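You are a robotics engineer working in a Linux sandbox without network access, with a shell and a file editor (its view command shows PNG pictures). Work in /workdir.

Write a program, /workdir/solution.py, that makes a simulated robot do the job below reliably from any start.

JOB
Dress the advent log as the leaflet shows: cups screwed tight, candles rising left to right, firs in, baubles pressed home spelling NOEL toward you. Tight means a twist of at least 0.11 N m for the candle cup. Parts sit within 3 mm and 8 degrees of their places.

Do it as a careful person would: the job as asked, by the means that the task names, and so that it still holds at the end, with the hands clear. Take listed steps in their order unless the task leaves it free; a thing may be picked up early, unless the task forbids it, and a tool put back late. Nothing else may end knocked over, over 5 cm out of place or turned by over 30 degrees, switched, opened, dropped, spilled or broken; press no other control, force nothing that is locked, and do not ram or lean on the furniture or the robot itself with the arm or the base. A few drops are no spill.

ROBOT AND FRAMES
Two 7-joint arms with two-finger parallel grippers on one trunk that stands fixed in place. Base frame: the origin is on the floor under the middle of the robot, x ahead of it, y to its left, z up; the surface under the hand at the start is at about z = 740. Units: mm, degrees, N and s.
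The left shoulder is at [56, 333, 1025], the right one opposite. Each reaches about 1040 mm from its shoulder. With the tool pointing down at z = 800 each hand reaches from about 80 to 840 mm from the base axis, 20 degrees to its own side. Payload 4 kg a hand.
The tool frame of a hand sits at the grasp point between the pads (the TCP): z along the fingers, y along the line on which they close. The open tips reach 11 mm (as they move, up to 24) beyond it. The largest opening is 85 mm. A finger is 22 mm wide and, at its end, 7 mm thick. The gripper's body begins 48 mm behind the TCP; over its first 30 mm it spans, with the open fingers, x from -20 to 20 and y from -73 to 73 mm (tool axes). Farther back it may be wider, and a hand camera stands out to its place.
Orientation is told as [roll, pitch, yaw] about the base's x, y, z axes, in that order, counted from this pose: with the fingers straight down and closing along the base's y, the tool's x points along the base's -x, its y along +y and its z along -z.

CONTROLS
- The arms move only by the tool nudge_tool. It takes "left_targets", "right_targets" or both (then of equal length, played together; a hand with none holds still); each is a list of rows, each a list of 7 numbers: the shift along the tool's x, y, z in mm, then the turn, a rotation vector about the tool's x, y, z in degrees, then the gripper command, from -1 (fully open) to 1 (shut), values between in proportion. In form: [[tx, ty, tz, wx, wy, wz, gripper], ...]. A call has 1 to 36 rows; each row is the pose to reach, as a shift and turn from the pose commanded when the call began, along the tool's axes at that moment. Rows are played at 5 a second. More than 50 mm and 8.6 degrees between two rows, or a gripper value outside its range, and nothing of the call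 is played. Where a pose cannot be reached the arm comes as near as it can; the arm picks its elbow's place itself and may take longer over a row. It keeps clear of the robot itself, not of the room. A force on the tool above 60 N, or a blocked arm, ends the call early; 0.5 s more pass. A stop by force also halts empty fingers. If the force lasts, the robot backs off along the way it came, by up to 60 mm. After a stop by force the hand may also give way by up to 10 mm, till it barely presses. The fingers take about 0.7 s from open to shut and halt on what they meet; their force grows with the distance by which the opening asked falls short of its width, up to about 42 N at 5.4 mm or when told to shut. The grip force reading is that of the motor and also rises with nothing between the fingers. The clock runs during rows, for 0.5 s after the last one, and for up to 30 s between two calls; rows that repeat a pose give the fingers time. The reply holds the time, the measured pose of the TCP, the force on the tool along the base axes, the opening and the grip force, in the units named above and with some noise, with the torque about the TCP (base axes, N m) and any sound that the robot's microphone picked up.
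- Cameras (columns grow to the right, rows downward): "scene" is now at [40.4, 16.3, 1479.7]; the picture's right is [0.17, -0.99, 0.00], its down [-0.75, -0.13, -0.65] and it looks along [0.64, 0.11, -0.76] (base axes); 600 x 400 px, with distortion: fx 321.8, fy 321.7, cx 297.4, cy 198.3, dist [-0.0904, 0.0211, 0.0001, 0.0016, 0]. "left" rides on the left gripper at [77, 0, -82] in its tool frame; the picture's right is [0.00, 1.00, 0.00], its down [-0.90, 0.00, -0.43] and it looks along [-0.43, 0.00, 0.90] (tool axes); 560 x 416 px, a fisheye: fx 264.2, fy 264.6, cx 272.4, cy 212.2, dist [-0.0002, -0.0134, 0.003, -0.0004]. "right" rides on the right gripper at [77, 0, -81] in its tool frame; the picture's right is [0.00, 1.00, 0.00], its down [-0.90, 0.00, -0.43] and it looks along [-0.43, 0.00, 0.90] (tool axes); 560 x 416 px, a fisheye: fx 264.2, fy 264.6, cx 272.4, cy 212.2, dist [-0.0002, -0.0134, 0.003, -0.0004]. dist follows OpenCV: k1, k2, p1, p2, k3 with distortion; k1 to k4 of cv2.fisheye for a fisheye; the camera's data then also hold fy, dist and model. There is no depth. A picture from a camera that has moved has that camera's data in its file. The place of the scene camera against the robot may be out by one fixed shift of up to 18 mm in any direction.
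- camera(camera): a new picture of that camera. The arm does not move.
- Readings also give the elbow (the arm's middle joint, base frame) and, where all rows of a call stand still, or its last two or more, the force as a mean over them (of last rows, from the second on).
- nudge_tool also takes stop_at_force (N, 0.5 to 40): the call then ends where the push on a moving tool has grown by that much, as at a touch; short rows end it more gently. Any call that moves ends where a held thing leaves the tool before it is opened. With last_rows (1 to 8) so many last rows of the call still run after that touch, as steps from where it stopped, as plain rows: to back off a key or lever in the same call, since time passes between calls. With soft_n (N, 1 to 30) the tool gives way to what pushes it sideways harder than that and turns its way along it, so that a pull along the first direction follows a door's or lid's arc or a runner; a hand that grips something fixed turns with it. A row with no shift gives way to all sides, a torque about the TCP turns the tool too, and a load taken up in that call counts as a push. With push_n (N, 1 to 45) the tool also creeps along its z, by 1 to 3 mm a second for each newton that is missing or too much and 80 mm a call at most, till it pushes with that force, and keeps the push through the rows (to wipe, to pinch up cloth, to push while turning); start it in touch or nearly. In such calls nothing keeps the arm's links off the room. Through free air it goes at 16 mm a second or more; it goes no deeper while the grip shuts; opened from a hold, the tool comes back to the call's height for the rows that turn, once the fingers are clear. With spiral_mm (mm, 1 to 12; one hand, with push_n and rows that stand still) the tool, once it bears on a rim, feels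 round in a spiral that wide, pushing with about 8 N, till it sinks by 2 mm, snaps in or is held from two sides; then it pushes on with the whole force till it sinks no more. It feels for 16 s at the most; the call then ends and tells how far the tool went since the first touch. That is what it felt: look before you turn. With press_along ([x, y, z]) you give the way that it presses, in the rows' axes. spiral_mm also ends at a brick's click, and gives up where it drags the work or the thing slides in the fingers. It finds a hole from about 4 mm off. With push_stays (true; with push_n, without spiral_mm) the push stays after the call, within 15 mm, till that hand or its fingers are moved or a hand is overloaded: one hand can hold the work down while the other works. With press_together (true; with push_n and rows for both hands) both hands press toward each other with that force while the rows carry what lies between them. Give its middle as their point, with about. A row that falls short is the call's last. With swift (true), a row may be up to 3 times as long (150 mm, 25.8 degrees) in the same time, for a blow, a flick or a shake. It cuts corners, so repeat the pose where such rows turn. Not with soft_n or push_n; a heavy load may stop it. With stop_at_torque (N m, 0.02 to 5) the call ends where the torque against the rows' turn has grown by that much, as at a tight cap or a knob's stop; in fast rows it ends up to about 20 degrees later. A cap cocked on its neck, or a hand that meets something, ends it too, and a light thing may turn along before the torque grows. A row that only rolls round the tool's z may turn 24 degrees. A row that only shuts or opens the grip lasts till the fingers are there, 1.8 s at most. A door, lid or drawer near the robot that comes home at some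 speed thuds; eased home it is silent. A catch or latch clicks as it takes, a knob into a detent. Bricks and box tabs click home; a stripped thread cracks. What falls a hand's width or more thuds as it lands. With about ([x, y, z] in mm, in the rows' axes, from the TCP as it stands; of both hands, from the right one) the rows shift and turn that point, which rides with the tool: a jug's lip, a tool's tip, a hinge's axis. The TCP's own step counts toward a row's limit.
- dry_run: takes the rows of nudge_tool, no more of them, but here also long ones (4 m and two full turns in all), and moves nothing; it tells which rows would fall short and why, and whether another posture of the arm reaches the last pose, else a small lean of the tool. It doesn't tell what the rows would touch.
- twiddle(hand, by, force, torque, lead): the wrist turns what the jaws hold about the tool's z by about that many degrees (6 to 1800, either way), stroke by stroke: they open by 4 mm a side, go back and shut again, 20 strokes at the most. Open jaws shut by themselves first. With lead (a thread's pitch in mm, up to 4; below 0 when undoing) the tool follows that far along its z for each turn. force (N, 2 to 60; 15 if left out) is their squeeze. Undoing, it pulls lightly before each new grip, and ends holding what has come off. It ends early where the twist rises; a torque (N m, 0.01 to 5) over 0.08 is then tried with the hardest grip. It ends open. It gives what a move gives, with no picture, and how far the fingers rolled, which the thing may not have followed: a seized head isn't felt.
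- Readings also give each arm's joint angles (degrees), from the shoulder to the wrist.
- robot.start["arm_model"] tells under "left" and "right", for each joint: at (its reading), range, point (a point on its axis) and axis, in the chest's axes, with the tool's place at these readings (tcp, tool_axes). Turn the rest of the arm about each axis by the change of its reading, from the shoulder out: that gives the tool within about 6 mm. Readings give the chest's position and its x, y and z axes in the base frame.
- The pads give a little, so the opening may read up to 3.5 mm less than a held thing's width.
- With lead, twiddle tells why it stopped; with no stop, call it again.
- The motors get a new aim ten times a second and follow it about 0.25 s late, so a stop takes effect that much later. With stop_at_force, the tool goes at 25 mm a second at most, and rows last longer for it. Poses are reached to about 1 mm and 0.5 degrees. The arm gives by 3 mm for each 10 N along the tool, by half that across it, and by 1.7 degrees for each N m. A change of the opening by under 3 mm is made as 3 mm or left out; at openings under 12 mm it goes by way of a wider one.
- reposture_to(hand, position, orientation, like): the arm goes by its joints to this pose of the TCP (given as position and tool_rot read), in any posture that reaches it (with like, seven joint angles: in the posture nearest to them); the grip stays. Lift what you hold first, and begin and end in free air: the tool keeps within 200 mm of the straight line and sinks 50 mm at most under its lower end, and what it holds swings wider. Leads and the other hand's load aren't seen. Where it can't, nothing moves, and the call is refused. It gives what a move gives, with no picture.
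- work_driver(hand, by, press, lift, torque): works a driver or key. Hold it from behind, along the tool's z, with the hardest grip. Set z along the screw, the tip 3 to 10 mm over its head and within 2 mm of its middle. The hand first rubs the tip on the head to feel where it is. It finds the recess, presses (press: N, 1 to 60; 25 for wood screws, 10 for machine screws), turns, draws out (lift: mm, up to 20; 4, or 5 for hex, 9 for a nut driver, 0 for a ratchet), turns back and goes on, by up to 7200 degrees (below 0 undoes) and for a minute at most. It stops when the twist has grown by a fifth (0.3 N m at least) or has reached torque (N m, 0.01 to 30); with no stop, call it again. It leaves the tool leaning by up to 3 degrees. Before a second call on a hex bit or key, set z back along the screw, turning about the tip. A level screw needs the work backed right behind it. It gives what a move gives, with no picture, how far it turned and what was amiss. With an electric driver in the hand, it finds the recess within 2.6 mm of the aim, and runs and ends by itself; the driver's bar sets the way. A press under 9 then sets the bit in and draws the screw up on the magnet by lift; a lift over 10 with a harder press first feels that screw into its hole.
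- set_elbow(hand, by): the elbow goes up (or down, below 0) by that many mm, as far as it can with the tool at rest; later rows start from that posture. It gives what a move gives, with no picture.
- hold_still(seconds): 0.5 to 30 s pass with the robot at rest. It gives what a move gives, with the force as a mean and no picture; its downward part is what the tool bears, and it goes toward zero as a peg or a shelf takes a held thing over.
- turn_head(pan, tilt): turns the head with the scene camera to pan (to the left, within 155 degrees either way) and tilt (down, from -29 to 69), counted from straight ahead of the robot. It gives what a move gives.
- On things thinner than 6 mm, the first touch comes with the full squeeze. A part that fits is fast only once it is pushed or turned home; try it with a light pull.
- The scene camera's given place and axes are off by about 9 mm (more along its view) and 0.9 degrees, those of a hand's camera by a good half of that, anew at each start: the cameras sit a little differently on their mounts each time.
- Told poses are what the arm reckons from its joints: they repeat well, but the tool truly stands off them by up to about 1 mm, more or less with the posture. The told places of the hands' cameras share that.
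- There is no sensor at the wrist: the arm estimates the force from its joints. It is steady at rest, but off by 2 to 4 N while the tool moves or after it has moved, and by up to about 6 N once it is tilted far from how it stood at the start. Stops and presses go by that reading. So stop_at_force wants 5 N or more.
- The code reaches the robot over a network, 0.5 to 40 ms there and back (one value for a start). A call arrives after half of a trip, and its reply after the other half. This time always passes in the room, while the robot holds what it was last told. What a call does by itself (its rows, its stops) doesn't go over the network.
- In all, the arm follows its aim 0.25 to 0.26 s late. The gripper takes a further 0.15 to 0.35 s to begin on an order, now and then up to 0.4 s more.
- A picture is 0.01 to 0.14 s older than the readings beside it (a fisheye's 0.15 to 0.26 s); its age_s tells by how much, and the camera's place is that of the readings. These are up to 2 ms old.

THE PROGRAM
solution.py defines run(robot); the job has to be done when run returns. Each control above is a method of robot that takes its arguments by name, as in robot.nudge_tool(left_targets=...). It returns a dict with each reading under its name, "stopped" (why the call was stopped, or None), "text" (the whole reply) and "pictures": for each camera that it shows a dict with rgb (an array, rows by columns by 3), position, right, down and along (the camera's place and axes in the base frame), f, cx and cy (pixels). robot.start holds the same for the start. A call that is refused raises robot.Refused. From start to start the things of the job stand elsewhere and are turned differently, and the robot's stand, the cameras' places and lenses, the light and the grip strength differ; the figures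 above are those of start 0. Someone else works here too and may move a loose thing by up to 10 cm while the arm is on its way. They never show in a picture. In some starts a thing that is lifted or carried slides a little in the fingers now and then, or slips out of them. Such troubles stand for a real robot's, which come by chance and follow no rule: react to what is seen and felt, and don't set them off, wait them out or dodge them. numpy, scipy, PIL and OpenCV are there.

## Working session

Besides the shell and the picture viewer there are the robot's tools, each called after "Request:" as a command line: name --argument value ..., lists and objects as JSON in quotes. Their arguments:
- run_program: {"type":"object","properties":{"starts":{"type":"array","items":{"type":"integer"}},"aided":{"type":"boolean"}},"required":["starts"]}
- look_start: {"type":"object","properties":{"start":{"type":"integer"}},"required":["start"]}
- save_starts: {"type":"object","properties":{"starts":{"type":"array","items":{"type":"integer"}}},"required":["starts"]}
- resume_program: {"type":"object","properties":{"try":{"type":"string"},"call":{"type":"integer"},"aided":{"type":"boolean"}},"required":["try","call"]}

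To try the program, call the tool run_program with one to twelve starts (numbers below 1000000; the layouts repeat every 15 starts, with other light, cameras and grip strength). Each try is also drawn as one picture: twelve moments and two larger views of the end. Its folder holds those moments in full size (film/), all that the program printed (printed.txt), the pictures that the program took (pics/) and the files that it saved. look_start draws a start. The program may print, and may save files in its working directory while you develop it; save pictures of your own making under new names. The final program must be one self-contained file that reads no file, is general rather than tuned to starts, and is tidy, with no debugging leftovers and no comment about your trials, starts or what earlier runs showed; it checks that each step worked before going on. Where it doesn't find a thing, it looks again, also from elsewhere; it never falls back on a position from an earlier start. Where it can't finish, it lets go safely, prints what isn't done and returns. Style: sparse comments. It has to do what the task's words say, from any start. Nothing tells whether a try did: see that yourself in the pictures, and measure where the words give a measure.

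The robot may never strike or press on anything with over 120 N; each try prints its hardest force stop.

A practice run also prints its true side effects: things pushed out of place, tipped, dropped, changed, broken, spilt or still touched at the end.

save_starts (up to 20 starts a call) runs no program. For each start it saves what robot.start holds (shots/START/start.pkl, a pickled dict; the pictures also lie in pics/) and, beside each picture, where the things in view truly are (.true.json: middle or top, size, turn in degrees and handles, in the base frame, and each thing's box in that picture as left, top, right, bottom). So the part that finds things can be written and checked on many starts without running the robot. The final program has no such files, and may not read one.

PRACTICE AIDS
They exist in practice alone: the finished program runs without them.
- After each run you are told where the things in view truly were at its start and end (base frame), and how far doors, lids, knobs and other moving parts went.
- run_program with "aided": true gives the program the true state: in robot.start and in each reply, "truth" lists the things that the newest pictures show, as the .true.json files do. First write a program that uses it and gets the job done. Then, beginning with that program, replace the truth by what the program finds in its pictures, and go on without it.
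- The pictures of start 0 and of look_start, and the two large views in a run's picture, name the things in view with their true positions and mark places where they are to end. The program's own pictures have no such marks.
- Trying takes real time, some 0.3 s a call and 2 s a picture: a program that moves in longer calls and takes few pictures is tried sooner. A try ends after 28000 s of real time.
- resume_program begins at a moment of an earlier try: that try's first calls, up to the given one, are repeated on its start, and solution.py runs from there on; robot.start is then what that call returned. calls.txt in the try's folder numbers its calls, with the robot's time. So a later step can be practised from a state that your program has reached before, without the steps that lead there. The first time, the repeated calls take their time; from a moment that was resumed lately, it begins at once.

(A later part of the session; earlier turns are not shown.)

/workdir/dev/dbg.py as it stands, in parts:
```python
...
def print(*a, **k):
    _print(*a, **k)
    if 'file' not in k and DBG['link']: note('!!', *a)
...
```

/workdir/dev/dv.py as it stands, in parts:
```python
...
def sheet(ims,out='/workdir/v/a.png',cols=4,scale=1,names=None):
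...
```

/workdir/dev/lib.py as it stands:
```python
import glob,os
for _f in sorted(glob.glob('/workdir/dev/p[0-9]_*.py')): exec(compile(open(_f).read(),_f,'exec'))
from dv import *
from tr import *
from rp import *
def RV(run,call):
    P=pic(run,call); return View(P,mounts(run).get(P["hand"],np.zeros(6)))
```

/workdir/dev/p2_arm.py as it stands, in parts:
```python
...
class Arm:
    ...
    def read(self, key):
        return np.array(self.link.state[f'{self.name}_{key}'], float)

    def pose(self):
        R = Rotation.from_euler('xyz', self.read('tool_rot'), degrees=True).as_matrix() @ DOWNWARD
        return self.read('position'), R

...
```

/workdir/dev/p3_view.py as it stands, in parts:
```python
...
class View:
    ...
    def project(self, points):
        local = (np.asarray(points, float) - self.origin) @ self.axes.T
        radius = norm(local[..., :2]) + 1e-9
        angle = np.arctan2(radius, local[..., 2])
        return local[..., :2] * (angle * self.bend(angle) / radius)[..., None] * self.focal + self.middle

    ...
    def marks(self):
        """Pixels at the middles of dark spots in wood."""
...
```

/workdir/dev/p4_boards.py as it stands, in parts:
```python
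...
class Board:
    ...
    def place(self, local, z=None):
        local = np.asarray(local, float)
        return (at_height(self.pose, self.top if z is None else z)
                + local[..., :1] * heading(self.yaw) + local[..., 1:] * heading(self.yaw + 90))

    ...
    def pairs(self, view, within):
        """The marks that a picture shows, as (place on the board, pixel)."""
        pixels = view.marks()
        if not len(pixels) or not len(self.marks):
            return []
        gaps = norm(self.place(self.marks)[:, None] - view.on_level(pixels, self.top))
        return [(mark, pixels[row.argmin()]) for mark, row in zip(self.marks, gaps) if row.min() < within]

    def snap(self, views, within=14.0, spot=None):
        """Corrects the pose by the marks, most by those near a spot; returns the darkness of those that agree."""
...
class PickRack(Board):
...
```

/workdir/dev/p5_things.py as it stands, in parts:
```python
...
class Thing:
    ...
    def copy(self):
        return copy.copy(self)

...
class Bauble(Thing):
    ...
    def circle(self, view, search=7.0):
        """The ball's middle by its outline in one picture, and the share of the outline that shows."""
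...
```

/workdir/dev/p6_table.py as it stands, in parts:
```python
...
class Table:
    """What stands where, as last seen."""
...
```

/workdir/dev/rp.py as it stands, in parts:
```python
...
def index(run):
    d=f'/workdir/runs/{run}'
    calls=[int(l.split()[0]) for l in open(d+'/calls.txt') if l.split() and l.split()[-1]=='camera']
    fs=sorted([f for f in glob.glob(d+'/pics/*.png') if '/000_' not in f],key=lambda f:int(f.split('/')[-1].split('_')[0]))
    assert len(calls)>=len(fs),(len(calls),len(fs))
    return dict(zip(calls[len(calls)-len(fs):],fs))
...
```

```bash
cd /workdir/dev && cat > g7.py <<'EOF'
from f2 import *
run='015_start50'
cs=[k for k in sorted(index(run)) if k<=429][-4:]; print(cs)
for pair in (cs[:2],cs[2:]):
  Vs=[RV(run,k) for k in pair]
cs=[k for k in sorted(index(run)) if k<=429][-2:]
Vs=[RV(run,k) for k in cs]
tb=Table(); tb.read(Vs); print(tb.pick_rack.pose,[t.name for t in tb.things])
rack=tb.pick_rack
for flip in (0,180):
    b=PickRack(*rack.pose[:2],rack.yaw+flip); print(b.snap(Vs,20.),b.pose,[len(b.pairs(v,8)) for v in Vs])
ims=[]
for V in Vs:
    im=np.ascontiguousarray(V.picture['rgb']).copy()
    for p in V.marks(): cv2.circle(im,tuple(p.round().astype(int)),4,(255,0,255),1)
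    for p in V.project(rack.place(rack.marks)): cv2.circle(im,tuple(p.round().astype(int)),2,(0,255,255),1)
    ims.append(im[::-1,::-1])
sheet(ims,cols=2,scale=1.1)
EOF
python3 g7.py
```

```text
[415, 417, 428, 429]
[674.  211.7  90.5] ['bauble', 'bauble', 'bauble', 'bauble']
2.4774096 [674.8 210.9  91.2] [2, 2]
3.1827588 [669.6 212.7 270.1] [3, 2]
```

View /workdir/v/a.png

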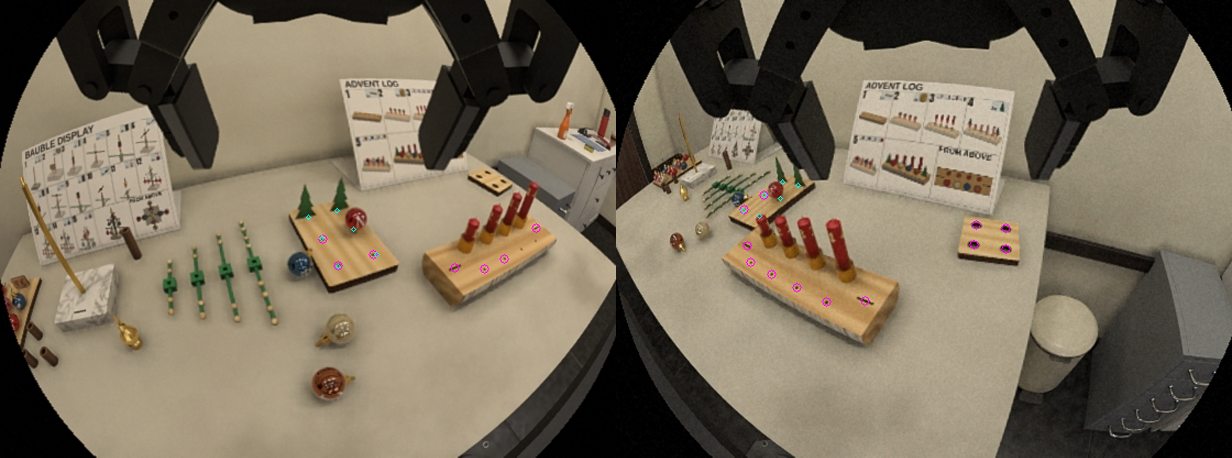

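```bash
cd /workdir/runs && python3 - <<'EOF'
import re,glob,collections
C=collections.Counter(); S=collections.Counter()
for run in sorted(glob.glob('015*')):
    st=None
    for l in open(run+'/notes.txt'):
        if ' take ' in l: kind=l.split('take ')[1].split()[0]; st='fresh'; snap=None
        if 'hold2' in l and st=='fresh': st='watched'
        if 'snap' in l: snap=l.split()[3] if l.split()[3][0]!='[' else 'poke'
        m=re.search(r'\] (in|NOT IN) (\S+) \[(.*?)\] calls \d+ \[(.*?)\] err \[(.*?)\]',l)
        if m:
            where='rack' if float(m[4].split()[0])>600 else 'log'
            if st in('fresh','watched'):
                C[kind,where,st,m[1]]+=1
                if m[1]!='in' and st=='fresh': print(run[-2:],kind,l[:100].strip())
            st=None
        if 'leave' in l and kind in('bauble','fir') and where=='log': S[kind,snap]+=1
for k in sorted(C): print(k,C[k])
print(S)
EOF
```

```text
52 cup [199 524s] NOT IN 6.6 [0.3 0.3] calls 5 [490.2  62.  -90.2] err [ 0.2  0.  -0.2]
52 fir [494 1352s] NOT IN 11.5 [-0.9 -0.1] calls 5 [491.6  62.4 -90.3] err [ 0.6  0.4 -0.3]
52 bauble [729 1771s] NOT IN 12.8 [ 0.7 -0.7] calls 5 [ 669.5  379.2 -106. ] err [-0.5 -0.8  0. ]
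53 bauble [717 1656s] NOT IN 13.8 [ 0.4 -0.4] calls 4 [692.8 305.9  93.2] err [ -1.2  -1.1 179.2]
53 bauble [758 1731s] NOT IN 14.0 [0.8 0.4] calls 6 [693.1 305.9  92.9] err [ -0.9  -1.1 178.9]
('bauble', 'log', 'fresh', 'in') 5
('bauble', 'log', 'watched', 'NOT IN') 19
('bauble', 'log', 'watched', 'in') 8
('bauble', 'rack', 'fresh', 'NOT IN') 3
('bauble', 'rack', 'fresh', 'in') 23
('candle', 'log', 'fresh', 'in') 15
('candle', 'log', 'watched', 'in') 4
('cup', 'log', 'fresh', 'NOT IN') 1
('cup', 'log', 'fresh', 'in') 24
('fir', 'log', 'fresh', 'NOT IN') 1
('fir', 'log', 'fresh', 'in') 9
Counter({('bauble', '20'): 21, ('fir', None): 10, ('bauble', '10'): 5, ('bauble', '32'): 4, ('bauble', None): 1})
```

```bash
cd /workdir/dev; ls -la; cat build.sh; wc -l p*.py dbg.py; cat p1_geo.py p2_arm.py
```

```text
total 296
drwxr-xr-x 3 agent agent  4096 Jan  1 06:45 .
drwxr-xr-x 9 agent agent  4096 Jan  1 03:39 ..
-rw-r--r-- 1 agent agent  2932 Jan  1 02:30 base0.py
-rwxr-xr-x 1 agent agent   201 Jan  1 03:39 build.sh
-rw-r--r-- 1 agent agent   685 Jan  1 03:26 c1.py
-rw-r--r-- 1 agent agent  1447 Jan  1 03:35 c10.py
-rw-r--r-- 1 agent agent   796 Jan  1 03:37 c11.py
-rw-r--r-- 1 agent agent   342 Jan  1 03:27 c2.py
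-rw-r--r-- 1 agent agent  1614 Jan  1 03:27 c3.py
-rw-r--r-- 1 agent agent   675 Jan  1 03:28 c4.py
-rw-r--r-- 1 agent agent   806 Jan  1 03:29 c5.py
-rw-r--r-- 1 agent agent  1254 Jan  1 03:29 c6.py
-rw-r--r-- 1 agent agent  2715 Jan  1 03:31 c7.py
-rw-r--r-- 1 agent agent  1419 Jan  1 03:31 c8.py
-rw-r--r-- 1 agent agent  1169 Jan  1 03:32 c9.py
-rw-r--r-- 1 agent agent  1699 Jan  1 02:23 cam0.py
-rw-r--r-- 1 agent agent  2620 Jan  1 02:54 d1.py
-rw-r--r-- 1 agent agent  4730 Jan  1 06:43 dbg.py
-rw-r--r-- 1 agent agent   831 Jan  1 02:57 dv.py
-rw-r--r-- 1 agent agent  1835 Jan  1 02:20 e1.py
-rw-r--r-- 1 agent agent  1597 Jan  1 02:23 e2.py
-rw-r--r-- 1 agent agent   883 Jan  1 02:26 e3.py
-rw-r--r-- 1 agent agent   930 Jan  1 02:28 e4.py
-rw-r--r-- 1 agent agent  1033 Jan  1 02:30 e5.py
-rw-r--r-- 1 agent agent  2833 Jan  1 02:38 e6.py
-rw-r--r-- 1 agent agent   922 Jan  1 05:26 e7.py
-rw-r--r-- 1 agent agent   751 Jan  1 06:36 e8.py
-rw-r--r-- 1 agent agent   234 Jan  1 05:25 ed.py
-rw-r--r-- 1 agent agent   901 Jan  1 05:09 f1.py
-rw-r--r-- 1 agent agent  1626 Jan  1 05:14 f2.py
-rw-r--r-- 1 agent agent   828 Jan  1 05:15 f3.py
-rw-r--r-- 1 agent agent   515 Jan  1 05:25 f4.py
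-rw-r--r-- 1 agent agent   562 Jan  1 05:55 g1.py
-rw-r--r-- 1 agent agent  1010 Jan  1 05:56 g2.py
-rw-r--r-- 1 agent agent   771 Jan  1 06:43 g3.py
-rw-r--r-- 1 agent agent   760 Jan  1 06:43 g4.py
-rw-r--r-- 1 agent agent   747 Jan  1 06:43 g5.py
-rw-r--r-- 1 agent agent   545 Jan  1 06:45 g6.py
-rw-r--r-- 1 agent agent   780 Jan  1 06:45 g7.py
-rw-r--r-- 1 agent agent   889 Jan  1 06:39 holds.py
-rw-r--r-- 1 agent agent   374 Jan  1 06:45 jl.py
-rw-r--r-- 1 agent agent  1159 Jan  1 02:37 kin0.py
-rw-r--r-- 1 agent agent   257 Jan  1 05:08 lib.py
-rw-r--r-- 1 agent agent  2169 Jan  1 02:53 mock.py
-rw-r--r-- 1 agent agent  1122 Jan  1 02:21 mont.py
-rw-r--r-- 1 agent agent   805 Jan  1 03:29 mounts.pkl
drwxr-xr-x 2 agent agent  4096 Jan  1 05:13 old1
-rw-r--r-- 1 agent agent  2248 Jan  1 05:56 p1_geo.py
-rw-r--r-- 1 agent agent  8440 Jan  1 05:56 p2_arm.py
-rw-r--r-- 1 agent agent  6150 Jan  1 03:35 p3_view.py
-rw-r--r-- 1 agent agent  7035 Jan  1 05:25 p4_boards.py
-rw-r--r-- 1 agent agent 16238 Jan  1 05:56 p5_things.py
-rw-r--r-- 1 agent agent 12129 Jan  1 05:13 p6_table.py
-rw-r--r-- 1 agent agent  8357 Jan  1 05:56 p7_hand.py
-rw-r--r-- 1 agent agent 21914 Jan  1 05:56 p8_job.py
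-rw-r--r-- 1 agent agent  1636 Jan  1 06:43 rp.py
-rw-r--r-- 1 agent agent   307 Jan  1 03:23 tr.py
#!/bin/bash
cd /workdir/dev; cat p[0-9]_*.py "$@" > /workdir/solution.py; python3 -m py_compile /workdir/solution.py && python3 -m pyflakes /workdir/solution.py 2>/dev/null; wc -l /workdir/solution.py
   94 p1_geo.py
  188 p2_arm.py
  124 p3_view.py
  161 p4_boards.py
  367 p5_things.py
  254 p6_table.py
  173 p7_hand.py
  470 p8_job.py
   69 dbg.py
 1900 total
"""Dresses the advent log: cups, candles, firs and baubles, in the order of the leaflet.

Units are mm, degrees and N. Poses are a point and a rotation matrix in the base frame.
"""
import contextlib
import copy
import heapq
import itertools

import cv2
import numpy as np
from scipy import ndimage
from scipy.optimize import least_squares
from scipy.spatial.transform import Rotation

UP = np.array([0.0, 0.0, 1.0])
DOWNWARD = np.diag([-1.0, 1.0, -1.0])


class Trouble(Exception):
    """A step did not work out."""


# ---------------------------------------------------------------- geometry

def vec(*values):
    return np.array(values, float)


def norm(v):
    return np.linalg.norm(v, axis=-1)


def unit(v):
    v = np.asarray(v, float)
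    return v / np.maximum(norm(v), 1e-9)[..., None]


def wrap(angle):
    return (angle + 180.0) % 360.0 - 180.0


def heading(angle):
    a = np.radians(angle)
    return np.stack([np.cos(a), np.sin(a), np.zeros_like(a)], -1)


def azimuth(v):
    return np.degrees(np.arctan2(v[..., 1], v[..., 0]))


def angle_between(a, b):
    return np.degrees(np.arccos(np.clip(np.sum(unit(a) * unit(b), -1), -1, 1)))


def signed_angle(a, b, axis):
    return np.degrees(np.arctan2(np.cross(a, b) @ axis, a @ b - (a @ axis) * (b @ axis)))


def turn(rotvec):
    return Rotation.from_rotvec(rotvec, degrees=True).as_matrix()


def rotvec_of(R):
    return Rotation.from_matrix(R).as_rotvec(degrees=True)


def turn_onto(a, b):
    """The shortest turn that takes direction a to direction b."""
    return turn(unit(np.cross(a, b)) * angle_between(a, b))


def tool(yaw, lean=0.0, roll=0.0):
    """Fingers down; a positive lean brings the wrist over to the camera's side."""
    return turn([0, 0, yaw]) @ turn([0, -lean, 0]) @ turn([roll, 0, 0]) @ DOWNWARD


def yaw_of(R):
    return wrap(azimuth(R[:, 1]) - 90.0)


def by_nearness(wanted):
    """Angles all round, the nearest to the wanted one first."""
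    return [wanted + step for step in sorted(range(-170, 181, 10), key=abs)]


def at_height(p, z):
    return vec(p[0], p[1], z)


def across(axis):
    """Two unit vectors square to an axis."""
    a = unit(np.cross(axis, UP if abs(axis[2]) < 0.9 else vec(1, 0, 0)))
    return a, np.cross(axis, a)


# ---------------------------------------------------------------- arms

MAX_GAP = 85.0
UPPER_ARM, FOREARM, WRIST = 420.8, 314.3, 309.5
STRETCH = 722.0


def tip_reach(gap):
    """How far the fingertips stand beyond the TCP."""
    return float(np.interp(gap, [0, 22, 30, 45, 60, 71, 85], [24, 24, 23.5, 21.7, 18.8, 15.8, 11]))


def apart(balls, others):
    return (norm(balls[:, None, :3] - others[:, :3]) - balls[:, 3:] - others[:, 3]).min()


class Arm:
    def __init__(self, link, name):
        self.link, self.name = link, name
        self.side = 1.0 if name == 'left' else -1.0
        joints = np.array(link.state['arm_model'][name]['point']) @ np.array(link.state['chest axes'])
        self.shoulder = at_height(joints[0], joints[1][2]) + link.state['chest position']
        self.aim = self.pose()
        self.opening = MAX_GAP

    def read(self, key):
        return np.array(self.link.state[f'{self.name}_{key}'], float)

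    def pose(self):
        R = Rotation.from_euler('xyz', self.read('tool_rot'), degrees=True).as_matrix() @ DOWNWARD
        return self.read('position'), R

    @property
    def gap(self):
        return float(self.read('finger_gap'))

    def stretch(self, p, R):
        return norm(p - WRIST * R[:, 2] - self.shoulder)

    def elbow(self, p, R, swivel=0.0):
        span = p - WRIST * R[:, 2] - self.shoulder
        length, along = min(norm(span), STRETCH + 9), unit(span)
        ahead = (UPPER_ARM ** 2 - FOREARM ** 2 + length ** 2) / (2 * length)
        out = turn(-self.side * swivel * along) @ across(along)[1]
        return self.shoulder + ahead * along - np.sqrt(UPPER_ARM ** 2 - ahead ** 2) * out

    def posture(self, p, R):
        """Elbow-up joint angles for a pose, well within their limits; None if there are none."""
        if not 270 < self.stretch(p, R) < STRETCH + 9:
            return None
        for swivel in (0, 15, 30, -15, -30):
            elbow = self.elbow(p, R, swivel)
            upper, fore = unit(elbow - self.shoulder), unit(p - WRIST * R[:, 2] - elbow)
            ahead = np.sign(np.cross(UP, upper) @ np.cross(upper, fore))
            hinges = ahead * np.cross(UP, upper), np.cross(upper, fore), np.cross(fore, R[:, 2])
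            q = vec(-self.side * azimuth(ahead * upper), ahead * angle_between(UP, upper),
                    self.side * signed_angle(hinges[0], hinges[1], upper), angle_between(upper, fore),
                    self.side * signed_angle(hinges[1], hinges[2], fore), angle_between(fore, R[:, 2]),
                    self.side * signed_angle(hinges[2], -R[:, 1], R[:, 2]))
            if abs(q[2]) < 70 and abs(q[4]) < 125 and 10 < q[5] < 113 and abs(q[6]) < 168:
                return q
        return None

    def reaches(self, p, R):
        return self.posture(p, R) is not None

    def balls(self, p, R, gap):
        """The hand and the forearm as rows of middle and radius."""
        finger = gap / 2 + 5
        hand = np.array([(0, finger, 0, 20), (0, -finger, 0, 20), (0, 48, -52, 27), (0, -48, -52, 27), (0, 0, -62, 32),
                         (72, 0, -84, 36), (0, 0, -105, 48), (0, 0, -165, 62), (0, 0, -235, 55)], float)
        hand[:, :3] = p + hand[:, :3] @ R.T
        forearm = np.linspace(p - WRIST * R[:, 2], self.elbow(p, R), 5)
        return np.vstack([hand, np.column_stack([forearm, np.full(5, 54)])])

    def rows(self, poses):
        p0, R0 = self.aim
        grip = float(np.clip(1 - 2 * self.opening / MAX_GAP, -1, 1))
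        return [[*map(float, R0.T @ (p - p0)), *map(float, rotvec_of(R0.T @ R)), grip] for p, R in poses]

    def play(self, poses, step=45.0, rest=1, **options):
        """Runs through the poses; True if nothing stopped the arm."""
        way = [self.aim]
        for b, B in poses:
            a, A = way[-1]
            w = rotvec_of(A.T @ B)
            count = int(max(1, np.ceil(norm(b - a) / step), np.ceil(norm(w) / 8.2)))
            way += [(a + share * (b - a), A @ turn(share * w)) for share in np.arange(1, count + 1) / count]
        way = way[1:] + way[-1:] * rest
        while way:
            count = next((i for i, (_, R) in enumerate(way[:36]) if norm(rotvec_of(self.aim[1].T @ R)) > 170), 36)
            part, way = way[:count], way[count:]
            reply = self.link.call('nudge_tool', **{f'{self.name}_targets': self.rows(part)}, **options)
            if reply['stopped'] or 'push_n' in options:
                self.aim = self.pose()
                return not reply['stopped']
            self.aim = part[-1]
        (p, R), (here, facing) = self.aim, self.pose()
        share = 1.0 if self.off(p, R) > 4 else 0.25
        self.aim = p + share * (here - p), R @ turn(share * rotvec_of(R.T @ facing))
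        return True

    def off(self, p, R):
        here, facing = self.pose()
        return max(norm(here - p), 2 * norm(rotvec_of(facing.T @ R)))

    def move(self, p, R=None, **options):
        return self.play([(np.array(p, float), self.aim[1] if R is None else R)], **options)

    def shift(self, by, **options):
        return self.move(self.aim[0] + by, **options)

    def settle(self, p, R, within=1.2):
        """Takes out what is left of the distance to a pose."""
        for _ in range(2):
            here, facing = self.pose()
            if self.off(p, R) < within:
                break
            self.move(self.aim[0] + p - here, R @ facing.T @ self.aim[1])

    def open_to(self, gap):
        self.opening = gap
        self.play([self.aim], rest=1 + int(abs(self.gap - gap) > 25))

    def travel(self, p, R, height, rest=2):
        """Goes up to the height, across, and down to the pose, turning the wrist the way that it can."""
        q = self.posture(p, R)
        if q is None:
            raise Trouble(f'the {self.name} arm cannot reach {np.round(p)}')
        a, A = self.aim
        now = self.read('joint angles')
        tilt = rotvec_of(turn_onto(A[:, 2], R[:, 2]))
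        spin = signed_angle(turn(tilt) @ A[:, 1], R[:, 1], -R[:, 2])
        swing = wrap(azimuth(p - self.shoulder) - azimuth(a - self.shoulder))
        spin += 360 * round((swing - spin - self.side * (q[6] - now[6])) / 360)
        start, end = at_height(a, max(a[2], height)), at_height(p, max(p[2], height))
        count = int(max(1, np.ceil(norm(end - start) / 44), np.ceil(np.hypot(spin, norm(tilt)) / 8)))
        poses = []
        for share in np.arange(count + 1) / count:
            facing = turn(share * tilt) @ A @ turn([0, 0, -share * spin])
            poses.append((self.within_reach(start + share * (end - start), facing), facing))
        if not self.play(poses[int(norm(start - a) < 1):] + [(p, R)], rest=rest):
            raise Trouble(f'the {self.name} arm was stopped: {self.link.state["stopped"]}')
        if self.off(p, R) > 6:
            self.reposture(self.within_reach(at_height(p, max(p[2], height + 70)), R), R)
            self.move(p, R, rest=rest)
        self.settle(p, R, 2.5)
        if self.off(p, R) > 6:
            raise Trouble(f'the {self.name} arm fell short of {np.round(p)}')

    def within_reach(self, p, R):
        inward = unit(at_height(self.shoulder - p, 0))
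        while self.stretch(p, R) > STRETCH + 6 and norm((self.shoulder - p)[:2]) > 300:
            p = p + 3 * inward
        return p

    def reposture(self, p, R):
        here, facing = self.aim
        if here[2] < p[2] - 20:
            self.move(self.within_reach(at_height(here, p[2]), facing))
        q = self.posture(p, R)
        angles = Rotation.from_matrix(R @ DOWNWARD).as_euler('xyz', degrees=True)
        options = {} if q is None else {'like': q.tolist()}
        self.link.call('reposture_to', hand=self.name, position=p.tolist(), orientation=angles.tolist(), **options)
        self.aim = self.pose()

    def untwist(self):
        """Brings the upper arm back to its plain posture if it has wound itself up."""
        if abs(self.read('joint angles')[2]) > 75:
            with contextlib.suppress(Trouble):
                self.reposture(*self.aim)


class Link:
    """The robot and its newest readings."""

    def __init__(self, robot):
        self.robot, self.state = robot, dict(robot.start)

    def call(self, control, **arguments):
        try:
            reply = getattr(self.robot, control)(**arguments)
        except self.robot.Refused as refusal:
            raise Trouble(f'{control} was refused: {refusal}')
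        self.state.update(reply)
        return reply
```

```bash
cd /workdir/dev; cat p3_view.py p4_boards.py
```

```text
# ---------------------------------------------------------------- pictures

TABLE = 740.0

# Bounds on log red/green, log green/blue and log brightness.
TINTS = {
    'table': ((-0.06, 0.06), (-0.1, 0.085), (-0.8, None)),
    'wood': ((0.065, 0.32), (0.13, 0.52), (-0.8, None)),
    'brass': ((0.08, 0.62), (0.43, None), (-2.2, None)),
    'red': ((0.36, None), (None, 0.27), (-2.6, None)),
    'green': ((None, -0.14), (0.1, None), (-2.2, None)),
    'blue': ((None, -0.16), (None, -0.12), (-2.6, None)),
    'copper': ((0.33, 0.85), (0.18, 0.62), (-2.2, -0.4)),
    'champagne': ((0.02, 0.095), (0.085, 0.25), (-0.9, None)),
}


class View:
    """A picture with its camera; colours are taken relative to the bare table's."""

    def __init__(self, picture, mount=(0, 0, 0, 0, 0, 0)):
        self.picture = picture
        self.told = np.array([picture['right'], picture['down'], picture['along']], float)
        self.focal = vec(picture['f'], picture['fy'])
        self.middle = vec(picture['cx'], picture['cy'])
        self.remount(mount)
        rgb = np.asarray(picture['rgb'], np.float32) + 6
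        self.size = rgb.shape[1::-1]
        self.pixels = np.dstack(np.meshgrid(*map(np.arange, self.size))).astype(float)
        spots, colours = self.on_level(self.pixels[::4, ::4], TABLE), rgb[::4, ::4]
        bare = (spots[..., 0] > 300) & (spots[..., 0] < 850) & (abs(spots[..., 1] - 100) < 550)
        bare &= (colours.min(-1) > 70) & (colours[..., 0] < 1.6 * colours[..., 2])
        self.white = np.median(colours[bare], 0) if bare.sum() > 200 else vec(180, 166, 140)
        self.logs = np.log(rgb / self.white).astype(np.float32)
        smooth = cv2.GaussianBlur(self.logs, (0, 0), 0.7)
        self.light = self.logs.mean(-1)
        self.warm = smooth[..., 0] - smooth[..., 1]
        self.yellow = smooth[..., 1] - smooth[..., 2]
        self.tints = {}

    def remount(self, mount):
        """Corrects the told place of the camera by a shift and a turn in its own axes."""
        self.origin = self.picture['position'] + np.asarray(mount[:3], float) @ self.told
        self.axes = turn(mount[3:]).T @ self.told

    def project(self, points):
        local = (np.asarray(points, float) - self.origin) @ self.axes.T
        radius = norm(local[..., :2]) + 1e-9
        angle = np.arctan2(radius, local[..., 2])
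        return local[..., :2] * (angle * self.bend(angle) / radius)[..., None] * self.focal + self.middle

    def bend(self, angle):
        return 1 + angle ** 2 * np.polyval(self.picture['dist'][::-1], angle ** 2)

    def rays(self, pixels):
        flat = (np.asarray(pixels, float) - self.middle) / self.focal
        angle = radius = norm(flat) + 1e-9
        for _ in range(4):
            angle = radius / self.bend(angle)
        local = np.concatenate([flat * (np.sin(angle) / radius)[..., None], np.cos(angle)[..., None]], -1)
        return local @ self.axes

    def on_level(self, pixels, z):
        rays = self.rays(pixels)
        return self.origin + rays * ((z - self.origin[2]) / np.minimum(rays[..., 2], -1e-3))[..., None]

    def sample(self, image, pixels):
        pixels = np.asarray(pixels, np.float32)
        flat = pixels.reshape(-1, 2)
        flat = np.pad(flat, ((0, -len(flat) % 512), (0, 0))).reshape(-1, 512, 2)
        values = cv2.remap(image.astype(np.float32, copy=False), flat, None, cv2.INTER_LINEAR)
        return values.reshape(-1, *image.shape[2:])[:pixels[..., 0].size].reshape(pixels.shape[:-1] + image.shape[2:])

    def at(self, image, points):
        return self.sample(image, self.project(points))

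    def unobstructed(self):
        """The pixels inside the lens's circle that the open fingers leave free."""
        u, v = (self.pixels - self.middle).transpose(2, 0, 1)
        return (np.hypot(u, v) < 272) & ((v < 32) | ((abs(u) < 58) & (v < 160)))

    def draw(self, solids, low=(0, 0), shape=None, zoom=1):
        """The share of each pixel that convex solids cover."""
        shape = shape or self.size[::-1]
        canvas = np.zeros(np.multiply(shape, zoom), np.uint8)
        for solid in solids:
            corners = ((self.project(solid) - low + 0.5) * zoom - 0.5) * 16
            cv2.fillConvexPoly(canvas, cv2.convexHull(np.round(corners).astype(np.int32)), 255, cv2.LINE_8, 4)
        return cv2.resize(canvas, shape[::-1], interpolation=cv2.INTER_AREA).astype(np.float32) / 255

    def without(self, solids, margin=5):
        return 1 - cv2.dilate(self.draw(solids), np.ones((margin, margin)))

    def tint(self, name):
        """How much each pixel looks like a material, from 0 to 1."""
        if name not in self.tints:
            share = 1.0
            for image, (low, high) in zip((self.warm, self.yellow, self.light), TINTS[name]):
                if low is not None:
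                    share = share * np.clip(0.5 + (image - low) / (0.03 + 0.4 * abs(low)), 0, 1)
                if high is not None:
                    share = share * np.clip(0.5 + (high - image) / (0.03 + 0.4 * abs(high)), 0, 1)
            self.tints[name] = share.astype(np.float32)
        return self.tints[name]

    def marks(self):
        """Pixels at the middles of dark spots in wood."""
        if 'marks' not in self.tints:
            bright = np.exp(self.light)
            around = cv2.morphologyEx(bright, cv2.MORPH_CLOSE, np.ones((17, 17), np.uint8))
            depth = 1 - bright / around
            labels, _ = ndimage.label((depth > 0.42) & (around > 0.45))
            spots = []
            for i, box in enumerate(ndimage.find_objects(labels), 1):
                box = tuple(slice(max(s.start - 5, 0), s.stop + 5) for s in box)
                reach = ndimage.distance_transform_edt(labels[box] != i)
                ring = (reach > 2.5) & (reach < 4.5)
                if self.tint('wood')[box][ring].mean() > 0.8 and depth[box][ring].max() < 0.36:
                    weight = np.maximum(depth[box] - 0.2, 0) * (reach < 2.5)
                    spots.append(np.average(self.pixels[box].reshape(-1, 2), 0, weight.ravel()))
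            self.tints['marks'] = np.reshape(spots, (-1, 2))
        return self.tints['marks']


# ---------------------------------------------------------------- log and racks

AREA = ((240.0, 900.0), (-600.0, 640.0))
CELL = 4.0
GRID = np.stack(np.meshgrid(*(np.arange(low, high, CELL) for low, high in AREA), indexing='ij'), -1)
ROW = (-99.0, -33.0, 33.0, 99.0)


def level(z):
    return np.dstack([GRID, np.full(GRID.shape[:2], z)])


class Board:
    """A flat piece of wood. Its own x runs to the right and its y to the back, seen from its front."""
    name, size, top, marks, laden = '', (0, 0), 0.0, (), ()

    def __init__(self, x, y, yaw):
        self.pose = vec(x, y, yaw)

    @property
    def yaw(self):
        return self.pose[2]

    def place(self, local, z=None):
        local = np.asarray(local, float)
        return (at_height(self.pose, self.top if z is None else z)
                + local[..., :1] * heading(self.yaw) + local[..., 1:] * heading(self.yaw + 90))

    def clearance(self, points):
        offset = np.asarray(points)[..., :2] - self.pose[:2]
        local = np.stack([offset @ heading(self.yaw)[:2], offset @ heading(self.yaw + 90)[:2]], -1)
        beyond = abs(local) - np.array(self.size) / 2
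        return norm(np.maximum(beyond, 0)) + np.minimum(beyond.max(-1), 0)

    def solids(self):
        corners = np.array([(-1, -1), (1, -1), (1, 1), (-1, 1)]) * self.size / 2
        cuts = [corners * (0.25, 1) + (share * self.size[0], 0) for share in (-0.375, -0.125, 0.125, 0.375)]
        return [np.vstack([self.place(cut), self.place(cut, TABLE)]) for cut in cuts]

    @classmethod
    def find(cls, views, others=(), near=None, within=130.0):
        """Fits the outline to the wood in the pictures, then the holes; None if it is not there."""
        points = level(cls.top)
        votes = [v.at(v.tint('wood') - v.tint('table') + sum(map(v.tint, cls.laden)), points) for v in views]
        wood = np.clip(np.sum(votes, 0) / np.maximum(np.sum(np.abs(votes), 0), 1), -1, 1)
        for other in others:
            wood[other.clearance(points) < 0] = -0.5
        allowed = True if near is None else norm(GRID - near[:2]) < within
        half = int(norm(vec(*cls.size)) / 2 / CELL) + 6
        window = np.stack(np.mgrid[-half:half + 1, -half:half + 1], -1) * CELL
        best = (0.0, None)
        for yaw in np.arange(-180.0, 0.0, 3.0):
            outside = cls(0, 0, yaw).clearance(window)
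            inner, rim, ring = outside < 0, (outside < 0) & (outside > -16), (outside > 0) & (outside < 16)
            kernel = 0.4 * inner / inner.sum() + 0.3 * rim / rim.sum() - 0.3 * ring / ring.sum()
            score = cv2.filter2D(wood, -1, kernel.astype(np.float32), borderType=cv2.BORDER_CONSTANT) * allowed
            i = np.unravel_index(score.argmax(), score.shape)
            if score[i] > best[0]:
                best = (score[i], cls(*GRID[i], yaw))
        score, board = best
        if score < 0.5:
            return None
        return board.orient(views)

    def orient(self, views):
        both = [self, type(self)(*self.pose[:2], wrap(self.yaw + 180))]
        return max(both, key=lambda board: board.snap(views, 20.0))

    def pairs(self, view, within):
        """The marks that a picture shows, as (place on the board, pixel)."""
        pixels = view.marks()
        if not len(pixels) or not len(self.marks):
            return []
        gaps = norm(self.place(self.marks)[:, None] - view.on_level(pixels, self.top))
        return [(mark, pixels[row.argmin()]) for mark, row in zip(self.marks, gaps) if row.min() < within]

    def snap(self, views, within=14.0, spot=None):
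        """Corrects the pose by the marks, most by those near a spot; returns the darkness of those that agree."""
        start, seen = self.pose.copy(), []
        for limit in (within, within / 2, within / 3):
            seen = [(view, *pair) for view in views for pair in self.pairs(view, limit)]
            weights = [1 if spot is None else 120 / (40 + norm(vec(*mark) - spot)) for _, mark, _ in seen]

            def misses(pose):
                self.pose = pose
                off = [w * (view.project(self.place(mark)) - pixel) for w, (view, mark, pixel) in zip(weights, seen)]
                return np.concatenate(off + [(pose - start) / (12, 12, 1.5)])

            self.pose = least_squares(misses, self.pose, loss='soft_l1').x
        return sum(view.sample(view.light, pixel) ** 2 for view, _, pixel in seen)

    def anchor(self, view, spot):
        """Shifts a picture's camera so that the picture agrees with the board around a spot."""
        seen = type(self)(*self.pose)
        seen.snap([view], 7.0, spot)
        view.origin = view.origin + self.place(spot) - seen.place(spot)
        return view


class Log(Board):
    name, size, top = 'log', (360, 114), 785.0
    studs = [(x, 30.0) for x in ROW]
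    holes = [(x, -30.0) for x in ROW]
    slots = [(-152.0, 0.0), (152.0, 0.0)]
    marks = holes + slots

    def pinch(self, stud, yaw, lean):
        """The pose of a hand whose fingertips hold a stud."""
        R = tool(self.yaw + yaw, lean)
        return self.place(stud, self.top + 2 + 11 * np.sin(np.radians(abs(lean)))) - 24 * R[:, 2], R


class PickRack(Board):
    name, size, top = 'pick rack', (140, 230), 760.0
    holes = [(-35.0, -75.0), (35.0, -75.0), (-35.0, 0.0), (35.0, 0.0)]
    slots = [(-40.0, 82.0), (40.0, 82.0)]
    marks = holes + slots


class CandleRack(Board):
    name, size, top, laden = 'candle rack', (120, 120), 756.0, ('red',)
    holes = [(x, y) for y in (-32.0, 32.0) for x in (-32.0, 32.0)]

    def orient(self, views):
        return CandleRack(*self.pose[:2], (self.yaw + 135) % 90 - 135)


class Seat:
    """A place on a board: the height of its mouth over the board, and how far a part's foot goes in."""

    def __init__(self, board, spot, mouth, depth):
        self.board, self.spot, self.mouth, self.depth = board, spot, mouth, depth

    @property
    def foot(self):
        return self.board.place(self.spot, self.board.top + self.mouth - self.depth)


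def calibrate(sightings):
    """How a camera truly sits on its hand, from groups of pictures that each show the log at rest."""
    state = np.concatenate([np.zeros(6)] + [log.pose for log, _ in sightings])

    def misses(values):
        for (log, views), pose in zip(sightings, values[6:].reshape(-1, 3)):
            log.pose = pose
            for view in views:
                view.remount(values[:6])
        off = [(view.project(log.place(mark)) - pixel) / 0.5 for log, view, mark, pixel in seen]
        return np.concatenate(off + [values[:6] / (4, 4, 7, 0.4, 0.4, 0.4)])

    seen = []
    misses(state)
    for within in (20, 6, 3):
        seen = [(log, view, *pair) for log, views in sightings for view in views for pair in log.pairs(view, within)]
        state = least_squares(misses, state, loss='soft_l1', f_scale=1.5).x
        left_over = misses(state)
    if len(seen) < 10 or np.sqrt(np.mean(left_over ** 2)) > 2:
        raise Trouble('the holes of the log were not seen well enough')
    return state[:6]
```

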